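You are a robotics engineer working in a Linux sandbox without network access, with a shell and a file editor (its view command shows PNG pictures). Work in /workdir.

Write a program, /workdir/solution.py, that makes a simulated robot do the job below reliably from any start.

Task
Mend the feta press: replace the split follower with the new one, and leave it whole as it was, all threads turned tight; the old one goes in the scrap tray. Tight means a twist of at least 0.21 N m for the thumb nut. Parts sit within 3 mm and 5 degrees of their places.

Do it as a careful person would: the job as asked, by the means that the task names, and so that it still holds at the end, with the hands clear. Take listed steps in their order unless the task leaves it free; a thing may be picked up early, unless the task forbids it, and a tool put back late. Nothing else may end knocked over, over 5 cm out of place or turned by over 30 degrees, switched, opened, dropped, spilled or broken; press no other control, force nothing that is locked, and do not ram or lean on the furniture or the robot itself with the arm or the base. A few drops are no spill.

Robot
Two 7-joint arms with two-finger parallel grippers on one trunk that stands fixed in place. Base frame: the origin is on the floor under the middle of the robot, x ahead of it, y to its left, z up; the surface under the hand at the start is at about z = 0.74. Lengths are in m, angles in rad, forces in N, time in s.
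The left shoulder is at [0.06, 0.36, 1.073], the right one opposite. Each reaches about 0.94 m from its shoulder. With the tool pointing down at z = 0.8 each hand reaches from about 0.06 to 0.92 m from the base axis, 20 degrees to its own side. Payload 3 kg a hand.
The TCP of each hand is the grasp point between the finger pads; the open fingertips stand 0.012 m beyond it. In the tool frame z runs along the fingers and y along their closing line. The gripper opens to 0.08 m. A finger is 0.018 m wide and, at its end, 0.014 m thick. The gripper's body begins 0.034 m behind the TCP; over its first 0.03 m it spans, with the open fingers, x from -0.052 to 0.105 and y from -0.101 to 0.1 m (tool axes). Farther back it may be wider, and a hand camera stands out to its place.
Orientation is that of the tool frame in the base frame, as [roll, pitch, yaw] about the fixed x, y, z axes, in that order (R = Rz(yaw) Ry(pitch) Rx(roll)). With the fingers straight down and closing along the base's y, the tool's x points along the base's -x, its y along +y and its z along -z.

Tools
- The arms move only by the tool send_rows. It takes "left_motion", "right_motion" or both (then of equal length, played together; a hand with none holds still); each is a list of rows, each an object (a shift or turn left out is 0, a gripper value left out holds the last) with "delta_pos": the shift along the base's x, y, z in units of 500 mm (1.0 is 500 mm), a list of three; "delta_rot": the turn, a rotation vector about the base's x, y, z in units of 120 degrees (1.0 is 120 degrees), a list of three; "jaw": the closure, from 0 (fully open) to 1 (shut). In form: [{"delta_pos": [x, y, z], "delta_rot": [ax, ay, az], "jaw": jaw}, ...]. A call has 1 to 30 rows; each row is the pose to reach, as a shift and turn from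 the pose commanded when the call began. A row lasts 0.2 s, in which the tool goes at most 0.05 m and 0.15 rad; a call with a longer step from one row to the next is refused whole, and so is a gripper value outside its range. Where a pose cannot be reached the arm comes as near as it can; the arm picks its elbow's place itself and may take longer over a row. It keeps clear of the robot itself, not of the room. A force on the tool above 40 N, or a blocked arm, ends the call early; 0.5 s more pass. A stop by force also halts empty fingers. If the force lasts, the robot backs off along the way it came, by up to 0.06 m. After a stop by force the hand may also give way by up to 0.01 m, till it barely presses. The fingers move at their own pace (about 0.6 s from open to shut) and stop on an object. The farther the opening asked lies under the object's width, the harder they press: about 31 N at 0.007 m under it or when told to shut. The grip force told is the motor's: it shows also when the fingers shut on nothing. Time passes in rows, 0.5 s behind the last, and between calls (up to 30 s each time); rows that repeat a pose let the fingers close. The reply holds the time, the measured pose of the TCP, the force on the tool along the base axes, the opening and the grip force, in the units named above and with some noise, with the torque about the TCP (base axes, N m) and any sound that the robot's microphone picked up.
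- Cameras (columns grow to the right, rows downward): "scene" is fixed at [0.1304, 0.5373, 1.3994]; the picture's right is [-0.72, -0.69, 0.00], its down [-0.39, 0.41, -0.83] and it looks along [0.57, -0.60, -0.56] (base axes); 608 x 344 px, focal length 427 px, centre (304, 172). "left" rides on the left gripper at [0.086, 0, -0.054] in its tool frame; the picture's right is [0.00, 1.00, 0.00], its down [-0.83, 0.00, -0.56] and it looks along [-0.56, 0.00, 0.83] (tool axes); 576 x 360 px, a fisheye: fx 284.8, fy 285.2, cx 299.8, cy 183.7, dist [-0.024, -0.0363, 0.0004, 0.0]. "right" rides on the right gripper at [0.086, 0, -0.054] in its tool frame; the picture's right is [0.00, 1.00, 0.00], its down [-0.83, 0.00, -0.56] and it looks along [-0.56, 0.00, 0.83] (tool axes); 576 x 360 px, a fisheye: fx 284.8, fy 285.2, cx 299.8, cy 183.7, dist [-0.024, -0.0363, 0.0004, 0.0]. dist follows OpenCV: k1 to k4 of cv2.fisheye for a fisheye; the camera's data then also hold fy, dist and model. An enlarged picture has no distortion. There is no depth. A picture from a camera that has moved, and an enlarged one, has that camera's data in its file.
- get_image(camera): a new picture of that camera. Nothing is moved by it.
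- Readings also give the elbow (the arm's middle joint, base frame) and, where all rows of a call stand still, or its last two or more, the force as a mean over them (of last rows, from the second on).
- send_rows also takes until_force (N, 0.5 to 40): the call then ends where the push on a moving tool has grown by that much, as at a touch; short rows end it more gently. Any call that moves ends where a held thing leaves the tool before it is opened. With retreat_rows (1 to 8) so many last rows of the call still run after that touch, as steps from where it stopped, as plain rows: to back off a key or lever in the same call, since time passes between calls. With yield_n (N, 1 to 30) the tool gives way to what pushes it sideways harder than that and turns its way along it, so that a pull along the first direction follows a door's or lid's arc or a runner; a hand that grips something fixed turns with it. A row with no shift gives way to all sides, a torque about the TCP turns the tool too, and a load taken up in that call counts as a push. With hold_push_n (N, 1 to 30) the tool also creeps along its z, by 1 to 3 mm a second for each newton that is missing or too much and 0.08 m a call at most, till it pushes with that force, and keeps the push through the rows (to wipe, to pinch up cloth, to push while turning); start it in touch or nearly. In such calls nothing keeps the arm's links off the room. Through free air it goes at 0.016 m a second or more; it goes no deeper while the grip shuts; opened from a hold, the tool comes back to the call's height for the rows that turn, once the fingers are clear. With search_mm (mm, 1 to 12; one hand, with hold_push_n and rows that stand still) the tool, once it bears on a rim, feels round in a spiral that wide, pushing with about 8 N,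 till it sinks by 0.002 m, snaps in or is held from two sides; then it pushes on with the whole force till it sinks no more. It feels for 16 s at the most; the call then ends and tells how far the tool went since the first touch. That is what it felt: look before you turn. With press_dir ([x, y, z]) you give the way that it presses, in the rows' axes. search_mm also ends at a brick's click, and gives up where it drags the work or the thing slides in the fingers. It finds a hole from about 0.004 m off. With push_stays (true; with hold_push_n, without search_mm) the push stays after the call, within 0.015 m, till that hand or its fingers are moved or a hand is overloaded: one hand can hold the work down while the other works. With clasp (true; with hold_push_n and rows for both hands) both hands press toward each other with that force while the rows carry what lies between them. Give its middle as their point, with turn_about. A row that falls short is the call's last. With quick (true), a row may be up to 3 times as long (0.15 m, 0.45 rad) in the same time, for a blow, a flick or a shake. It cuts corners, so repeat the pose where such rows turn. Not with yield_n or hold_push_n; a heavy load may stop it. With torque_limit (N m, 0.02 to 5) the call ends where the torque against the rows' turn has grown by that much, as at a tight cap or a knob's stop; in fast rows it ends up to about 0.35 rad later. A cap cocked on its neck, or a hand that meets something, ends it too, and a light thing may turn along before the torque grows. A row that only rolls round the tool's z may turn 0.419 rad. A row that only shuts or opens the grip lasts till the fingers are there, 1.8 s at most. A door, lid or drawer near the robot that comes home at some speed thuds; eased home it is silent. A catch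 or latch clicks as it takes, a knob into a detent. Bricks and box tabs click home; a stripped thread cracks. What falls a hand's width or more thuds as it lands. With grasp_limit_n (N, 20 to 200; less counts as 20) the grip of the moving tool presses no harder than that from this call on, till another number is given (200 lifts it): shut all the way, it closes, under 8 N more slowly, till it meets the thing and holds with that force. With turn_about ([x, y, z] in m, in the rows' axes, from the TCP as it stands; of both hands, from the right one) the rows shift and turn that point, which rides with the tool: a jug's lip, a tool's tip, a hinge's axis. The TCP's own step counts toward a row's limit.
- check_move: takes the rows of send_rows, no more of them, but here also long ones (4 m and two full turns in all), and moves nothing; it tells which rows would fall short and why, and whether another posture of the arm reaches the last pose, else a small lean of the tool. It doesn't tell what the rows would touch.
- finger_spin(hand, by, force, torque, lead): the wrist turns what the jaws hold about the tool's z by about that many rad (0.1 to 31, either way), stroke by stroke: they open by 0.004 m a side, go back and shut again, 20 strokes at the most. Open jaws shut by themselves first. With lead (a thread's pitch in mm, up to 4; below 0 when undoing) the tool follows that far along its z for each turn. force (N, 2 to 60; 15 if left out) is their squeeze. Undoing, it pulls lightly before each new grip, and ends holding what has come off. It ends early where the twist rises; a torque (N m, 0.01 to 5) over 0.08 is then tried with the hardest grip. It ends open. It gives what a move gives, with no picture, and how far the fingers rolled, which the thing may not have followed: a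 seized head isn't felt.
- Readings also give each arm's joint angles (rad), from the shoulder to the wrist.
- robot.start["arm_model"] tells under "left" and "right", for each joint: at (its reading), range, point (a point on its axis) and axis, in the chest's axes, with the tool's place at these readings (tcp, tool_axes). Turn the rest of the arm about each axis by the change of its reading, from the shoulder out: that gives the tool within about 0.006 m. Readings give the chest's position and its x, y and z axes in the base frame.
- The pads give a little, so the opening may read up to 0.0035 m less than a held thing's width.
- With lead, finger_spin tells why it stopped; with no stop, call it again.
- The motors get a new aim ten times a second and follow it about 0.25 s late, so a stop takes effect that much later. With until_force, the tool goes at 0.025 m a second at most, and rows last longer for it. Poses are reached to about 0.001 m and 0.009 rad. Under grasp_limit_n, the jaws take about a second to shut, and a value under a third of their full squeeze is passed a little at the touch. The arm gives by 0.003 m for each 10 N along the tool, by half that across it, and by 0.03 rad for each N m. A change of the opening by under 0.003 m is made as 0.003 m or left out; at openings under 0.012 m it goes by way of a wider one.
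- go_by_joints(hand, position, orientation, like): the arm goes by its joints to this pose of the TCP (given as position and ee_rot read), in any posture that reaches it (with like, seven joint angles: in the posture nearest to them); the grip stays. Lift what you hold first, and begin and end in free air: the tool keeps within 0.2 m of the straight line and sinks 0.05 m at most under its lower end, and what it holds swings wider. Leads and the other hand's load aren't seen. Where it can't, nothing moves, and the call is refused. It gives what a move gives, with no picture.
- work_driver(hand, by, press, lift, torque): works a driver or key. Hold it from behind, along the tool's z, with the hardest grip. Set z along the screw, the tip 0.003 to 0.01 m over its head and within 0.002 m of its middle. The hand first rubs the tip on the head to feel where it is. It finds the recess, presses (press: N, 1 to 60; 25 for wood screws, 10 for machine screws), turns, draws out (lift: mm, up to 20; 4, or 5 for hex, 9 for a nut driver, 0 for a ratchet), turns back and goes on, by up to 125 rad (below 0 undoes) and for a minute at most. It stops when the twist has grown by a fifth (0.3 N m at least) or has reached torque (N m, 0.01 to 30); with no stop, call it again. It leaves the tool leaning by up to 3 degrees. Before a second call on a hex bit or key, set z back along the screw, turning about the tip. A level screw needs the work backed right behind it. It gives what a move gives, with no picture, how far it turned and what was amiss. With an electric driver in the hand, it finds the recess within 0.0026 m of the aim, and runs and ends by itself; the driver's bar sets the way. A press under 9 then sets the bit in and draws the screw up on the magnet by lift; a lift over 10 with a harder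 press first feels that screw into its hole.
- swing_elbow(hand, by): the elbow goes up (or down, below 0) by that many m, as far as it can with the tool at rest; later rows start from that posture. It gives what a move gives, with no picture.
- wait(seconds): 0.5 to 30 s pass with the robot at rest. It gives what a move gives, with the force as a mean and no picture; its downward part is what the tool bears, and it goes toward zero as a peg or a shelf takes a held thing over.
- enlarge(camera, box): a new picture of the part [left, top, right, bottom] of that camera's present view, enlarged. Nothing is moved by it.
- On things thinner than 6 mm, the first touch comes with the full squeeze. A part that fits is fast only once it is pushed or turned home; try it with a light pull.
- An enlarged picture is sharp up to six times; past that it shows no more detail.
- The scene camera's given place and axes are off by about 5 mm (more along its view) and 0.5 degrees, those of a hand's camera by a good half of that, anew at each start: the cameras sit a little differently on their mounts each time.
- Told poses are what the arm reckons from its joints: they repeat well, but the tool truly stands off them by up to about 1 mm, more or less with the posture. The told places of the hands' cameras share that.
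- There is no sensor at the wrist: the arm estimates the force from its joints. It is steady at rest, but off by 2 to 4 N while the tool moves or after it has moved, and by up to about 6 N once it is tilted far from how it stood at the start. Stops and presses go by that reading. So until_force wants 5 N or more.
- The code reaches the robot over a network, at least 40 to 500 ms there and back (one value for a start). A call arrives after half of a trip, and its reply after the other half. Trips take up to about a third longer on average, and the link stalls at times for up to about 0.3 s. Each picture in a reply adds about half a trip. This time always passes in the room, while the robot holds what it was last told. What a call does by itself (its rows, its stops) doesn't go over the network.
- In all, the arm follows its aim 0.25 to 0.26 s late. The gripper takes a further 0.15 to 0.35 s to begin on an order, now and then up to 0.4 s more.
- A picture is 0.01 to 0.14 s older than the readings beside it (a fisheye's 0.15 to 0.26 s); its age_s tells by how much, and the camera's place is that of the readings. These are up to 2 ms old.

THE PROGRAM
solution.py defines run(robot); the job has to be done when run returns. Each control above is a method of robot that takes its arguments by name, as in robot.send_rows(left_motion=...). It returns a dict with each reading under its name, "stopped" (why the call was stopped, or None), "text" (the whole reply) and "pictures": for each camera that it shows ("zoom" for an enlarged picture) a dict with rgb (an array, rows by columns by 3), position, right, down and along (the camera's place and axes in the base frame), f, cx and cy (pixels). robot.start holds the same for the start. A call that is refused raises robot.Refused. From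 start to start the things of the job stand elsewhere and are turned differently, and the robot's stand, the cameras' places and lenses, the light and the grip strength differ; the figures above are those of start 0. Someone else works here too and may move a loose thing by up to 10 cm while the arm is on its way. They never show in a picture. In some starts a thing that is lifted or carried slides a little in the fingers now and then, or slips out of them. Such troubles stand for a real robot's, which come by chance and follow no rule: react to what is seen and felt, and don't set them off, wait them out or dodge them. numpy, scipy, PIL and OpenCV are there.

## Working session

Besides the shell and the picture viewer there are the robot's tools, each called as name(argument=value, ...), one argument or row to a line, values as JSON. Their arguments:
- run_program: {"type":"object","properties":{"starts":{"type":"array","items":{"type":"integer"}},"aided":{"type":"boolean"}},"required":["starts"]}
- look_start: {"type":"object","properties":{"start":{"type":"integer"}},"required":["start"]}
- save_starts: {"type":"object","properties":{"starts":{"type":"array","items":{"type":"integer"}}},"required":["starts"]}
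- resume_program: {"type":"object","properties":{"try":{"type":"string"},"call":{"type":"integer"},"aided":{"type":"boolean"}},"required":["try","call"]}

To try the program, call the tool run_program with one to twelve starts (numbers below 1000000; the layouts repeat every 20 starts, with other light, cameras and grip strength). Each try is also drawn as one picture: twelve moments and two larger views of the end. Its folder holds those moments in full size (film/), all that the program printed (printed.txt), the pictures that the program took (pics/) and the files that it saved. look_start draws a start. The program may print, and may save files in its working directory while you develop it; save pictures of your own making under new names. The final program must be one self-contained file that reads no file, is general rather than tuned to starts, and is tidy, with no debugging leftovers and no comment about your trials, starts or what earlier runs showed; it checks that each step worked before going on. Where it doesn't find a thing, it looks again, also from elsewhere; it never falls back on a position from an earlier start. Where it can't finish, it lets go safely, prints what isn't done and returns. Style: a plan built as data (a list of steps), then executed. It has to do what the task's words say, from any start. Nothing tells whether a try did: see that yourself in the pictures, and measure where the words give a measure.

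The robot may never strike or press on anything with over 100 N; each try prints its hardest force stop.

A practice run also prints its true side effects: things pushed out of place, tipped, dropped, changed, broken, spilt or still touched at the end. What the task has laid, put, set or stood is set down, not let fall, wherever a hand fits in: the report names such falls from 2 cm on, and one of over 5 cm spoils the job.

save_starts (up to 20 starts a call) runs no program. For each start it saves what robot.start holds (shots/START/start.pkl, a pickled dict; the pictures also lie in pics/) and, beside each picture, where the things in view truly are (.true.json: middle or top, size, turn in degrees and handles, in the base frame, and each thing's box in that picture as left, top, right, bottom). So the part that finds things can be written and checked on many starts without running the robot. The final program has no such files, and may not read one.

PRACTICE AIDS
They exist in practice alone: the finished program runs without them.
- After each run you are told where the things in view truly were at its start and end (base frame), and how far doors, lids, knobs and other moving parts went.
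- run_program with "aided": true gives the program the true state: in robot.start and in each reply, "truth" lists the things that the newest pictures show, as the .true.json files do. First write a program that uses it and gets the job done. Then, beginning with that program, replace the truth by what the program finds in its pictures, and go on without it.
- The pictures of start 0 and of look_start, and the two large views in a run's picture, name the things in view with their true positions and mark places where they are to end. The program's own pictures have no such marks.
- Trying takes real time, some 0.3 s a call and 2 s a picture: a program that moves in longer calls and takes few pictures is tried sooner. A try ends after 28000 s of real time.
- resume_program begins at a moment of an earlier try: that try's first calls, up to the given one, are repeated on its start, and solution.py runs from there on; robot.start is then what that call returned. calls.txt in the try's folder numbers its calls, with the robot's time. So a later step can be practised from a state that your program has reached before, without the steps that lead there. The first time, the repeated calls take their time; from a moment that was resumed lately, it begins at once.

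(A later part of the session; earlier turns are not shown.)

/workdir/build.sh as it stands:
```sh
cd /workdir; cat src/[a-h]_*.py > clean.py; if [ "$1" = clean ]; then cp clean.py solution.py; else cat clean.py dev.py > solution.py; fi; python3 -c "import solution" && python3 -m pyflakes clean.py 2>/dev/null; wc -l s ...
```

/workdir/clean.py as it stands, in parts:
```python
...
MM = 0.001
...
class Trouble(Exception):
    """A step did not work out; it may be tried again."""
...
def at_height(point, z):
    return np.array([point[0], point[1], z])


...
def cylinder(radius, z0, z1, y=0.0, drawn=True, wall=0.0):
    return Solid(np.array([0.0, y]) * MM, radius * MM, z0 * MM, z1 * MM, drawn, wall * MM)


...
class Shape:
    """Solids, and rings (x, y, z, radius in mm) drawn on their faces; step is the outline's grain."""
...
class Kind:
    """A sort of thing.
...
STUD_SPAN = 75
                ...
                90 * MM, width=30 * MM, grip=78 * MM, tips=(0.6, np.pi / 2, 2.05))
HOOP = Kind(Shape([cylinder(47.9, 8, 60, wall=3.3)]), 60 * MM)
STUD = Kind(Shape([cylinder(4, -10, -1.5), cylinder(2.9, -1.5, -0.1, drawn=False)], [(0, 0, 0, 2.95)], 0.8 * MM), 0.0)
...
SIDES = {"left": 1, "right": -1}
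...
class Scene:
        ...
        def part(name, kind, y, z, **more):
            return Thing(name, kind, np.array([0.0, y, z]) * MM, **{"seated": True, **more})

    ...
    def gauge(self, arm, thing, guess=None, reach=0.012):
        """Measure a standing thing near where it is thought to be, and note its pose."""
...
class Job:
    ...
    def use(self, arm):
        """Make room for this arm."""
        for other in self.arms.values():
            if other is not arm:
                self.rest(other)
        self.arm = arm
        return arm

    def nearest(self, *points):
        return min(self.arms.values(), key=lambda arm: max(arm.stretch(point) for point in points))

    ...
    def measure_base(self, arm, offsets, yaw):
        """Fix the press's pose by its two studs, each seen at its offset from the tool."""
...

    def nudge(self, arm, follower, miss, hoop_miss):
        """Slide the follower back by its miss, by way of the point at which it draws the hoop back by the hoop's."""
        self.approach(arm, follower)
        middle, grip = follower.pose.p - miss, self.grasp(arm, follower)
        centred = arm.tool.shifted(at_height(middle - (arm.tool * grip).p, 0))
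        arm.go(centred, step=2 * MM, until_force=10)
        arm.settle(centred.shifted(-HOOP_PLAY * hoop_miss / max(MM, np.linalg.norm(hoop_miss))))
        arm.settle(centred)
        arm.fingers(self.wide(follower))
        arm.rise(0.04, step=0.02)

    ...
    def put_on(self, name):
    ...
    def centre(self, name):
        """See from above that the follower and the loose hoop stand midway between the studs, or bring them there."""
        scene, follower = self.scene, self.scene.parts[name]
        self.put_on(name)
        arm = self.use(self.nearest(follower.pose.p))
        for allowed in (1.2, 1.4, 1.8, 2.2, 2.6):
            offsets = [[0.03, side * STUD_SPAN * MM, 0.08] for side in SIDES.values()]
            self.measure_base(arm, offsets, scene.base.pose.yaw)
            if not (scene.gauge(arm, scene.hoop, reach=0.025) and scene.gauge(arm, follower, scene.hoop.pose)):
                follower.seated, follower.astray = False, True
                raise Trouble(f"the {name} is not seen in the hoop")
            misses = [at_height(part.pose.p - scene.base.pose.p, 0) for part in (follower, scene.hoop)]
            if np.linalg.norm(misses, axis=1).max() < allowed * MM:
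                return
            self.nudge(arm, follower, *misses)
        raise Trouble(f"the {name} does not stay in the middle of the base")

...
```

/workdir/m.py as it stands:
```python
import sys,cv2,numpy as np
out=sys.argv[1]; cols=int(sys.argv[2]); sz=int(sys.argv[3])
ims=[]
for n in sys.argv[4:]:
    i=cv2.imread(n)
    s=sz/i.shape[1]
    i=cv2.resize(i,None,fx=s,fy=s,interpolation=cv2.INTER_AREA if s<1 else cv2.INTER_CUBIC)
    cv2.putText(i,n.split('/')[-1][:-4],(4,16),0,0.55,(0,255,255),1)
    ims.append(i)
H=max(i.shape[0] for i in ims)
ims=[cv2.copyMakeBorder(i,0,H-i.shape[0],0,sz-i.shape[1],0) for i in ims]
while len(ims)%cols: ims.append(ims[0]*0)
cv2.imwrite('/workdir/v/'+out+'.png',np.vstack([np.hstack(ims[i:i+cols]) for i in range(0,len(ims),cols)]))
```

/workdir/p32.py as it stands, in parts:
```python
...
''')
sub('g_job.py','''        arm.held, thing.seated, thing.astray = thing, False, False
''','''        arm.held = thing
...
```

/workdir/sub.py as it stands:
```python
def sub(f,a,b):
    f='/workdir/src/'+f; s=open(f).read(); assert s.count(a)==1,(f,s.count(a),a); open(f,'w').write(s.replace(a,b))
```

```bash
cd /workdir && cat > p40.py <<'E'
from sub import sub
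sub('c_models.py',"HOOP = Kind(Shape([cylinder(47.9, 8, 60, wall=3.3)]), 60 * MM)","HOOP = Kind(Shape([cylinder(47.9, 8, 60, wall=3.3)], [(0, 0, 60, 44.6)]), 60 * MM)")
sub('g_job.py','''    def nudge(self, arm, follower, miss, hoop_miss):''','''    def misses(self, arm, follower, facing):
        """How far the follower and the hoop stand off the base's middle, seen from its front (1) or back (-1)."""
        scene = self.scene
        offsets = [[0.03, facing * side * STUD_SPAN * MM, 0.08] for side in SIDES.values()]
        self.measure_base(arm, offsets, scene.base.pose.yaw + np.pi * (facing < 0))
        if not (scene.gauge(arm, scene.hoop, reach=0.025) and scene.gauge(arm, follower, scene.hoop.pose)):
            follower.seated, follower.astray = False, True
            raise Trouble(f"the {follower.name} is not seen in the hoop")
        return [at_height(part.pose.p - scene.base.pose.p, 0) for part in (follower, scene.hoop)]

    def nudge(self, arm, follower, miss, hoop_miss):''')
sub('g_job.py','''        """See from above that the follower and the loose hoop stand midway between the studs, or bring them there."""
        scene, follower = self.scene, self.scene.parts[name]
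        self.put_on(name)
        arm = self.use(self.nearest(follower.pose.p))
        for allowed in (1.2, 1.4, 1.8, 2.2, 2.6):
            offsets = [[0.03, side * STUD_SPAN * MM, 0.08] for side in SIDES.values()]
            self.measure_base(arm, offsets, scene.base.pose.yaw)
            if not (scene.gauge(arm, scene.hoop, reach=0.025) and scene.gauge(arm, follower, scene.hoop.pose)):
                follower.seated, follower.astray = False, True
                raise Trouble(f"the {name} is not seen in the hoop")
            misses = [at_height(part.pose.p - scene.base.pose.p, 0) for part in (follower, scene.hoop)]
''','''        """See that the follower and the loose hoop stand midway between the studs, or bring them there.

        They are seen from two opposite sides, so that what is left of the camera's error cancels.
        """
        follower = self.scene.parts[name]
        self.put_on(name)
        arm = self.use(self.nearest(follower.pose.p))
        for allowed in (1.1, 1.3, 1.6, 2.0, 2.5):
            misses = np.mean([self.misses(arm, follower, facing) for facing in (-1, 1)], 0)
''')
E
PYTHONPATH=. python3 p40.py && sh build.sh && awk 'length>120' clean.py && time python3 fake.py | tail -5
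```

```text
1617 solution.py
Trouble: the right nut is not yet seen to stand upright
r right nut [0.49, -0.21] y0.0 l0.0>y-0.0; r right spa [0.5, -0.13] y0.0 l0.0>y-0.0; l left spac [0.5, 0.19] y0.0 l0.0>y0.0; l crossbar [0.49, 0.03] y-2.0 l0.0>y-1.6; l split fol [0.72, 0.24] y0.0 l0.0>y0.0; The press has its new follower and is tight again; the split one is in the scrap tray.
t 1403 calls 610 pics 182 cpu 16 [212.3, 0.0, 0.0, 0.0, 0.0, 0.0, 0.0]
l left nut [0.4, 0.38] y-0.1 l0.0>y0.0; l right nut [0.4, -0.1] y-0.1 l0.0>y0.0; l right spa [0.41, -0.02] y0.0 l0.0>y0.0; l left spac [0.41, 0.3] y0.0 l0.0>y0.0; l crossbar [0.38, 0.14] y-2.0 l0.0>y-1.6; l split fol [0.63, 0.33] y0.0 l0.0>y0.0; The press has its new follower and is tight again; the split one is in the scrap tray.
t 1029 calls 475 pics 148 cpu 9 [209.5, 0.0, 0.0, 0.0, 0.0, 0.0, 0.0]
real	0m55.323s
user	0m55.417s
sys	0m0.085s
```

```bash
cd /workdir && for s in 44 45 46 47 48 49 50 51 56 57 58 59; do echo == $s $(grep -c "FAIL\|nothing" runs/018_start$s/log.txt) fails, $(grep -c "SEEK" runs/018_start$s/log.txt) seeks; grep "FAIL\|nothing\|HEARD" runs/018_start$s/log.txt | cut -c1-130; grep STOP runs/018_start$s/log.txt | sed 's/.*STOP//' | cut -c1-40 | sed 's/[0-9.]\+/N/g' | sort | uniq -c; done
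```

```text
== 44 2 fails, 5 seeks
 408.1  GAUGE 062_r_right_spacer FAIL 0.49/0.32 w0.01 [642.0, -59.5, 929.6] d [-0.0, 0.0, -0.6] yaw 15.8 tilt 3.3 grip [0.5, 0.1, 
 616.1  GAUGE 100_l_crossbar FAIL 0.17/0.10 w0.11 [436.6, 3.9, 739.0] d [-13.9, -3.5, 0.0] yaw 1.9 tilt 3.9  
      4  stopped in row N (left hand): the force
      1  stopped in row N (right hand): the for
      3  stopped in row N (right hand): the forc
== 45 1 fails, 5 seeks
 484.9  GAUGE 080_l_split_follower FAIL 0.48/0.30 w0.09 [576.0, -41.7, 769.0] d [-0.3, 0.1, 0.0] yaw 16.6 tilt 0.0  
      1  stopped in row N (left hand): the forc
      4  stopped in row N (left hand): the force
      2  stopped in row N (right hand): the for
      3  stopped in row N (right hand): the forc
== 46 1 fails, 5 seeks
 566.4  GAUGE 099_l_crossbar FAIL 0.16/0.06 w0.16 [400.1, 72.6, 739.7] d [-11.4, -1.0, 0.2] yaw -0.7 tilt 4.4  
      3  stopped in row N (left hand): the force
      2  stopped in row N (right hand): the for
      2  stopped in row N (right hand): the forc
== 47 0 fails, 7 seeks
 441.9    HEARD ['heard: thud']
      1  stopped in row N (left hand): the arm 
      4  stopped in row N (left hand): the force
      2  stopped in row N (right hand): the for
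      3  stopped in row N (right hand): the forc
== 48 1 fails, 5 seeks
 526.1  GAUGE 091_r_crossbar FAIL 0.15/0.11 w0.15 [400.3, -66.4, 740.1] d [-14.4, 0.8, 0.6] yaw 5.0 tilt 0.4  
      3  stopped in row N (left hand): the force
      2  stopped in row N (right hand): the for
      3  stopped in row N (right hand): the forc
== 49 1 fails, 5 seeks
 565.9  GAUGE 101_l_left_spacer FAIL 0.04/0.02 w0.12 [439.1, 154.5, 739.1] d [-11.5, 10.5, -0.4] yaw 4.7 tilt 0.1  
      3  stopped in row N (left hand): the force
      3  stopped in row N (right hand): the for
      5  stopped in row N (right hand): the forc
== 50 0 fails, 4 seeks
      2  stopped in row N (left hand): the force
      1  stopped in row N (right hand): the for
      4  stopped in row N (right hand): the forc
== 51 0 fails, 4 seeks
      3  stopped in row N (left hand): the force
      2  stopped in row N (right hand): the for
      4  stopped in row N (right hand): the forc
== 56 0 fails, 4 seeks
      3  stopped in row N (left hand): the force
      2  stopped in row N (right hand): the for
      3  stopped in row N (right hand): the forc
== 57 0 fails, 4 seeks
      5  stopped in row N (left hand): the forc
      5  stopped in row N (left hand): the force
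== 58 0 fails, 4 seeks
      1  stopped in row N (left hand): the forc
      3  stopped in row N (left hand): the force
      1  stopped in row N (right hand): the for
      3  stopped in row N (right hand): the forc
== 59 1 fails, 4 seeks
 522.9  GAUGE 093_r_hoop FAIL 0.46/0.37 w0.23 [656.0, -79.3, 769.0] d [-3.5, 0.0, 0.0] yaw -7.0 tilt 0.0  
      2  stopped in row N (right hand): the for
      6  stopped in row N (right hand): the forc
```

```bash
cd /workdir && python3 m.py a 3 420 runs/018_start44/06[123]_*.jpg runs/018_start45/0{79,80,81,82,83}_*.jpg; grep -B6 -A8 "STOP.*the arm" runs/018_start47/log.txt | cut -c1-260; grep -A14 "080_l_split" runs/018_start45/log.txt | cut -c1-200
```

```text
 860.6   #549 l n4  [405.0, 168.6, 962.6] y0.00 e [-0.2, -0.0, -0.4] F [-0.8, -1.5, 1.1] Tz -0.02 w79.6 j7 0.34 
 860.6  GAUGE 148_l_left_nut OK 0.66/0.54 w0.31 [430.9, 174.9, 756.0] d [-4.2, 6.3, 16.0] yaw -50.3 tilt 89.4  
 866.2   #551 l n14 o51 [439.0, 164.0, 955.0] y-0.89 e [-0.8, -0.0, -0.0] F [1.2, -0.5, -0.2] Tz 0.09 w51.5 j7 -0.11 
 871.2   #552 l n22  [439.4, 164.1, 846.6] y-0.89 e [-0.4, 0.1, -0.1] F [1.0, -1.0, 1.1] Tz 0.09 w51.5 j7 0.00 
 873.7   #553 l n9  [439.9, 163.9, 807.6] y-0.89 e [0.1, -0.1, 0.3] F [0.6, -1.0, -0.8] Tz 0.05 w51.5 j7 0.03 
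 873.7  GAUGE 149_l_left_nut OK 0.59/0.38 w0.30 [431.5, 175.1, 754.6] d [0.6, 0.2, -1.4] yaw -48.7 tilt 89.6  
 877.0   #555 l n10  [442.7, 164.2, 768.6] y-0.87 e [0.0, 0.0, 0.0] F [0.1, -0.4, -0.3] Tz 0.07 w51.5 j7 0.06 STOP stopped in row 10 (left hand): the arm was blocked (hand on something outside); the commanded pose is now the measured one
 878.0   #556 l n2  [442.8, 163.1, 797.8] y-0.87 e [0.1, -1.1, -0.8] F [1.0, -1.5, -2.2] Tz -0.09 w51.5 j7 0.04 
 879.8   #557 l n5  [442.6, 163.6, 954.4] y-0.87 e [-0.1, -0.6, -0.6] F [0.5, -3.0, -0.8] Tz -0.16 w51.5 j7 -0.10 
 881.5   #558 l n4 o51 [440.4, 163.6, 954.7] y-0.87 e [-0.1, -0.8, -0.3] F [0.4, -2.9, -1.2] Tz -0.05 w51.5 j7 -0.21 
 886.6   #559 l n22  [440.2, 163.5, 846.7] y-0.87 e [-0.3, -0.9, -0.0] F [0.6, -0.6, 0.1] Tz -0.04 w51.5 j7 -0.07 
 889.0   #560 l n9  [441.0, 163.7, 807.3] y-0.87 e [0.5, -0.7, -0.0] F [0.2, -1.6, -0.2] Tz 0.02 w51.5 j7 -0.01 
 889.0  GAUGE 150_l_left_nut OK 0.64/0.51 w0.31 [431.5, 175.2, 755.0] d [-0.1, 0.1, 0.4] yaw -49.6 tilt 89.0  
 892.0   #562 l n10  [441.0, 163.6, 765.1] y-0.88 e [0.6, -0.8, -0.2] F [0.1, -1.2, 1.0] Tz 0.01 w51.5 j7 0.03 
 892.0  GAUGE 151_l_left_nut OK 0.68/0.56 w0.39 [431.5, 175.1, 754.5] d [0.0, -0.1, -0.6] yaw -49.4 tilt 88.8  
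 484.9  GAUGE 080_l_split_follower FAIL 0.48/0.30 w0.09 [576.0, -41.7, 769.0] d [-0.3, 0.1, 0.0] yaw 16.6 tilt 0.0  
 486.7   #317 l n4  [576.4, -41.9, 955.6] y-0.50 e [0.1, -0.1, 0.6] F [1.0, 0.4, -1.8] Tz 0.17 w50.5 j7 0.29 
 489.3   #318 l n5 o80 [522.2, -40.6, 1014.7] y0.00 e [0.5, 0.2, -0.3] F [-0.6, -0.5, 0.4] Tz 0.08 w80.0 j7 0.79 
 489.3  GAUGE 082_l_press OK 0.69/0.58 w0.10 [575.3, -41.5, 749.0] d [0.5, 0.5, 0.0] yaw 11.7 tilt 0.0  
 489.3  SEEK 081_l_seek_press True [575.3, -41.5, 749.0] cpu 3.8
 489.3  GAUGE 083_l_split_follower OK 0.65/0.30 w0.11 [575.0, -41.7, 769.0] d [-0.3, -0.2, 0.0] yaw 11.7 tilt 0.0  
 495.1   #322 l n3  [521.4, -41.0, 1055.1] y0.00 e [-0.3, -0.2, 0.1] F [1.4, -0.3, -1.1] Tz 0.17 w80.0 j7 0.78 
 497.7   #323 l n6 o50 [575.6, -41.6, 954.8] y-0.60 e [0.6, 0.1, -0.2] F [0.8, 0.8, -1.3] Tz 0.1 w50.0 j7 0.19 
 499.0   #324 l n3  [575.5, -41.6, 898.9] y-0.60 e [0.5, 0.1, -0.1] F [1.0, 0.1, 0.7] Tz 0.13 w50.0 j7 0.23 
 499.0  GAUGE 084_l_split_follower OK 0.72/0.46 w0.12 [576.1, -41.9, 769.0] d [1.1, -0.2, 0.0] yaw 11.7 tilt 0.0  
 502.4   #326 l n12  [576.1, -41.6, 846.8] y-0.60 e [0.0, 0.3, -0.2] F [0.7, 1.4, 1.4] Tz 0.08 w50.0 j7 0.26 
 502.4  GAUGE 085_l_split_follower OK 0.61/0.33 w0.10 [575.3, -41.6, 769.0] d [-0.8, 0.3, 0.0] yaw 11.7 tilt 0.0  
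 503.7   #328 l n2  [576.1, -41.6, 846.9] y-0.60 e [0.8, -0.0, -0.1] F [0.6, 1.4, 1.3] Tz 0.08 w50.0 j7 0.26 
 504.8   #329 l n2  [574.7, -42.1, 846.7] y-0.60 e [-0.6, -0.5, -0.3] F [1.4, 1.3, 2.0] Tz 0.06 w50.0 j7 0.26 
 505.8   #330 l n2  [575.2, -41.3, 846.7] y-0.60 e [-0.1, 0.3, -0.3] F [1.6, 0.5, -0.7] Tz 0.04 w50.0 j7 0.26 
```

View /workdir/v/a.png

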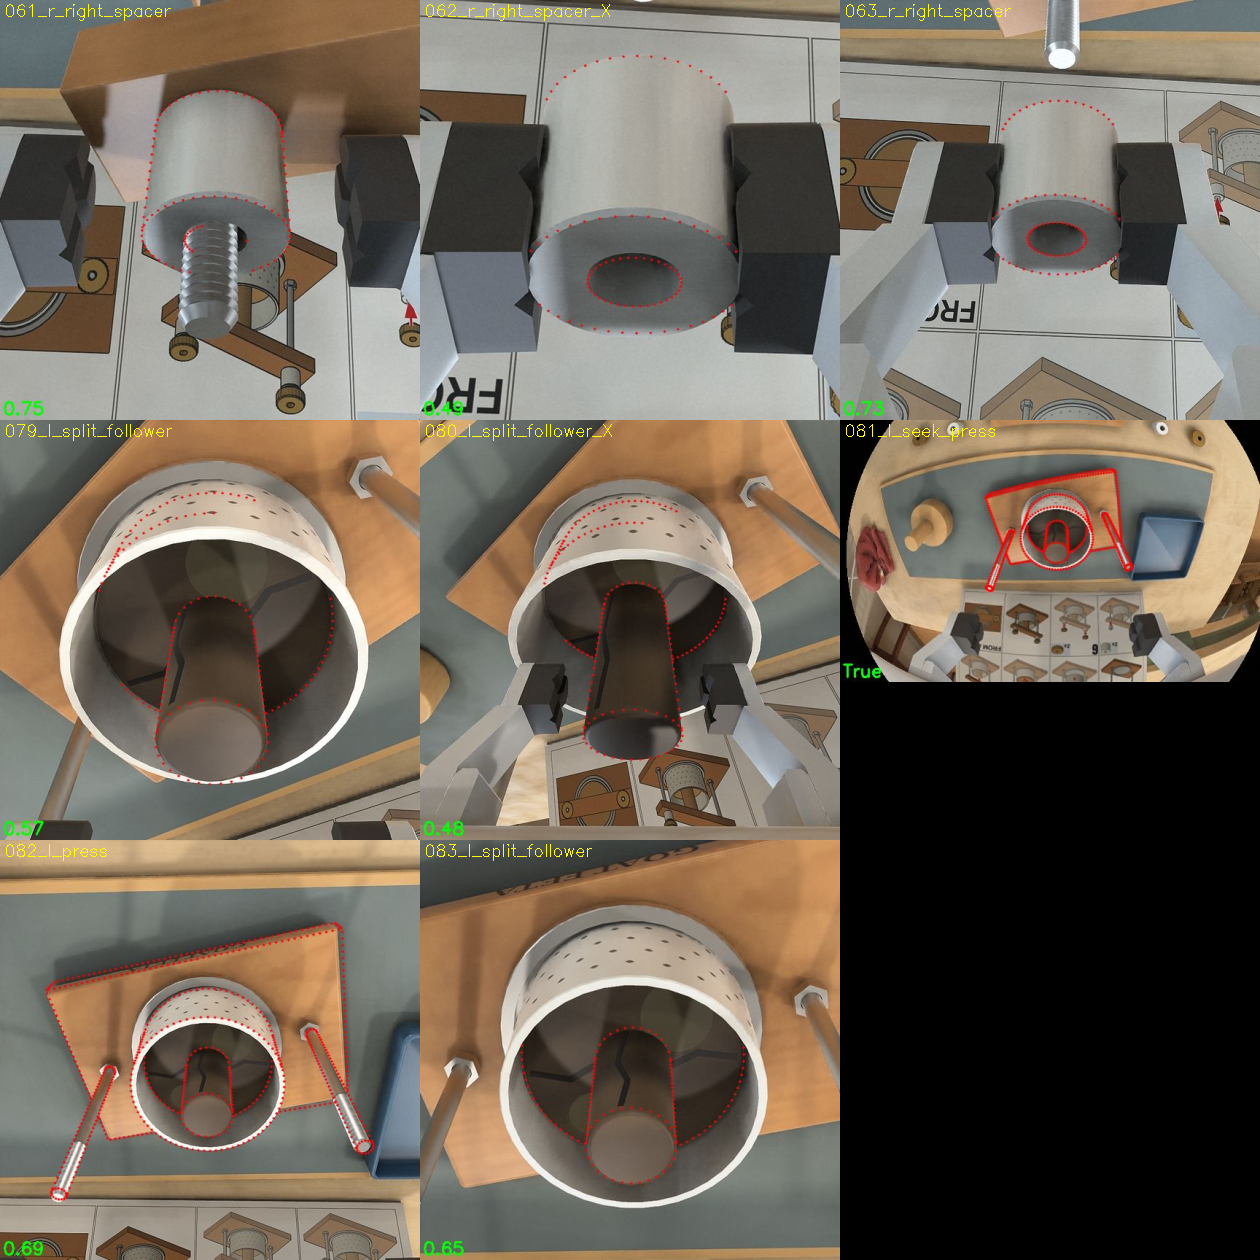

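```bash
cd /workdir && sh build.sh && cat clean.py dev.py chaos.py > solution.py
```

```text
1617 solution.py
```

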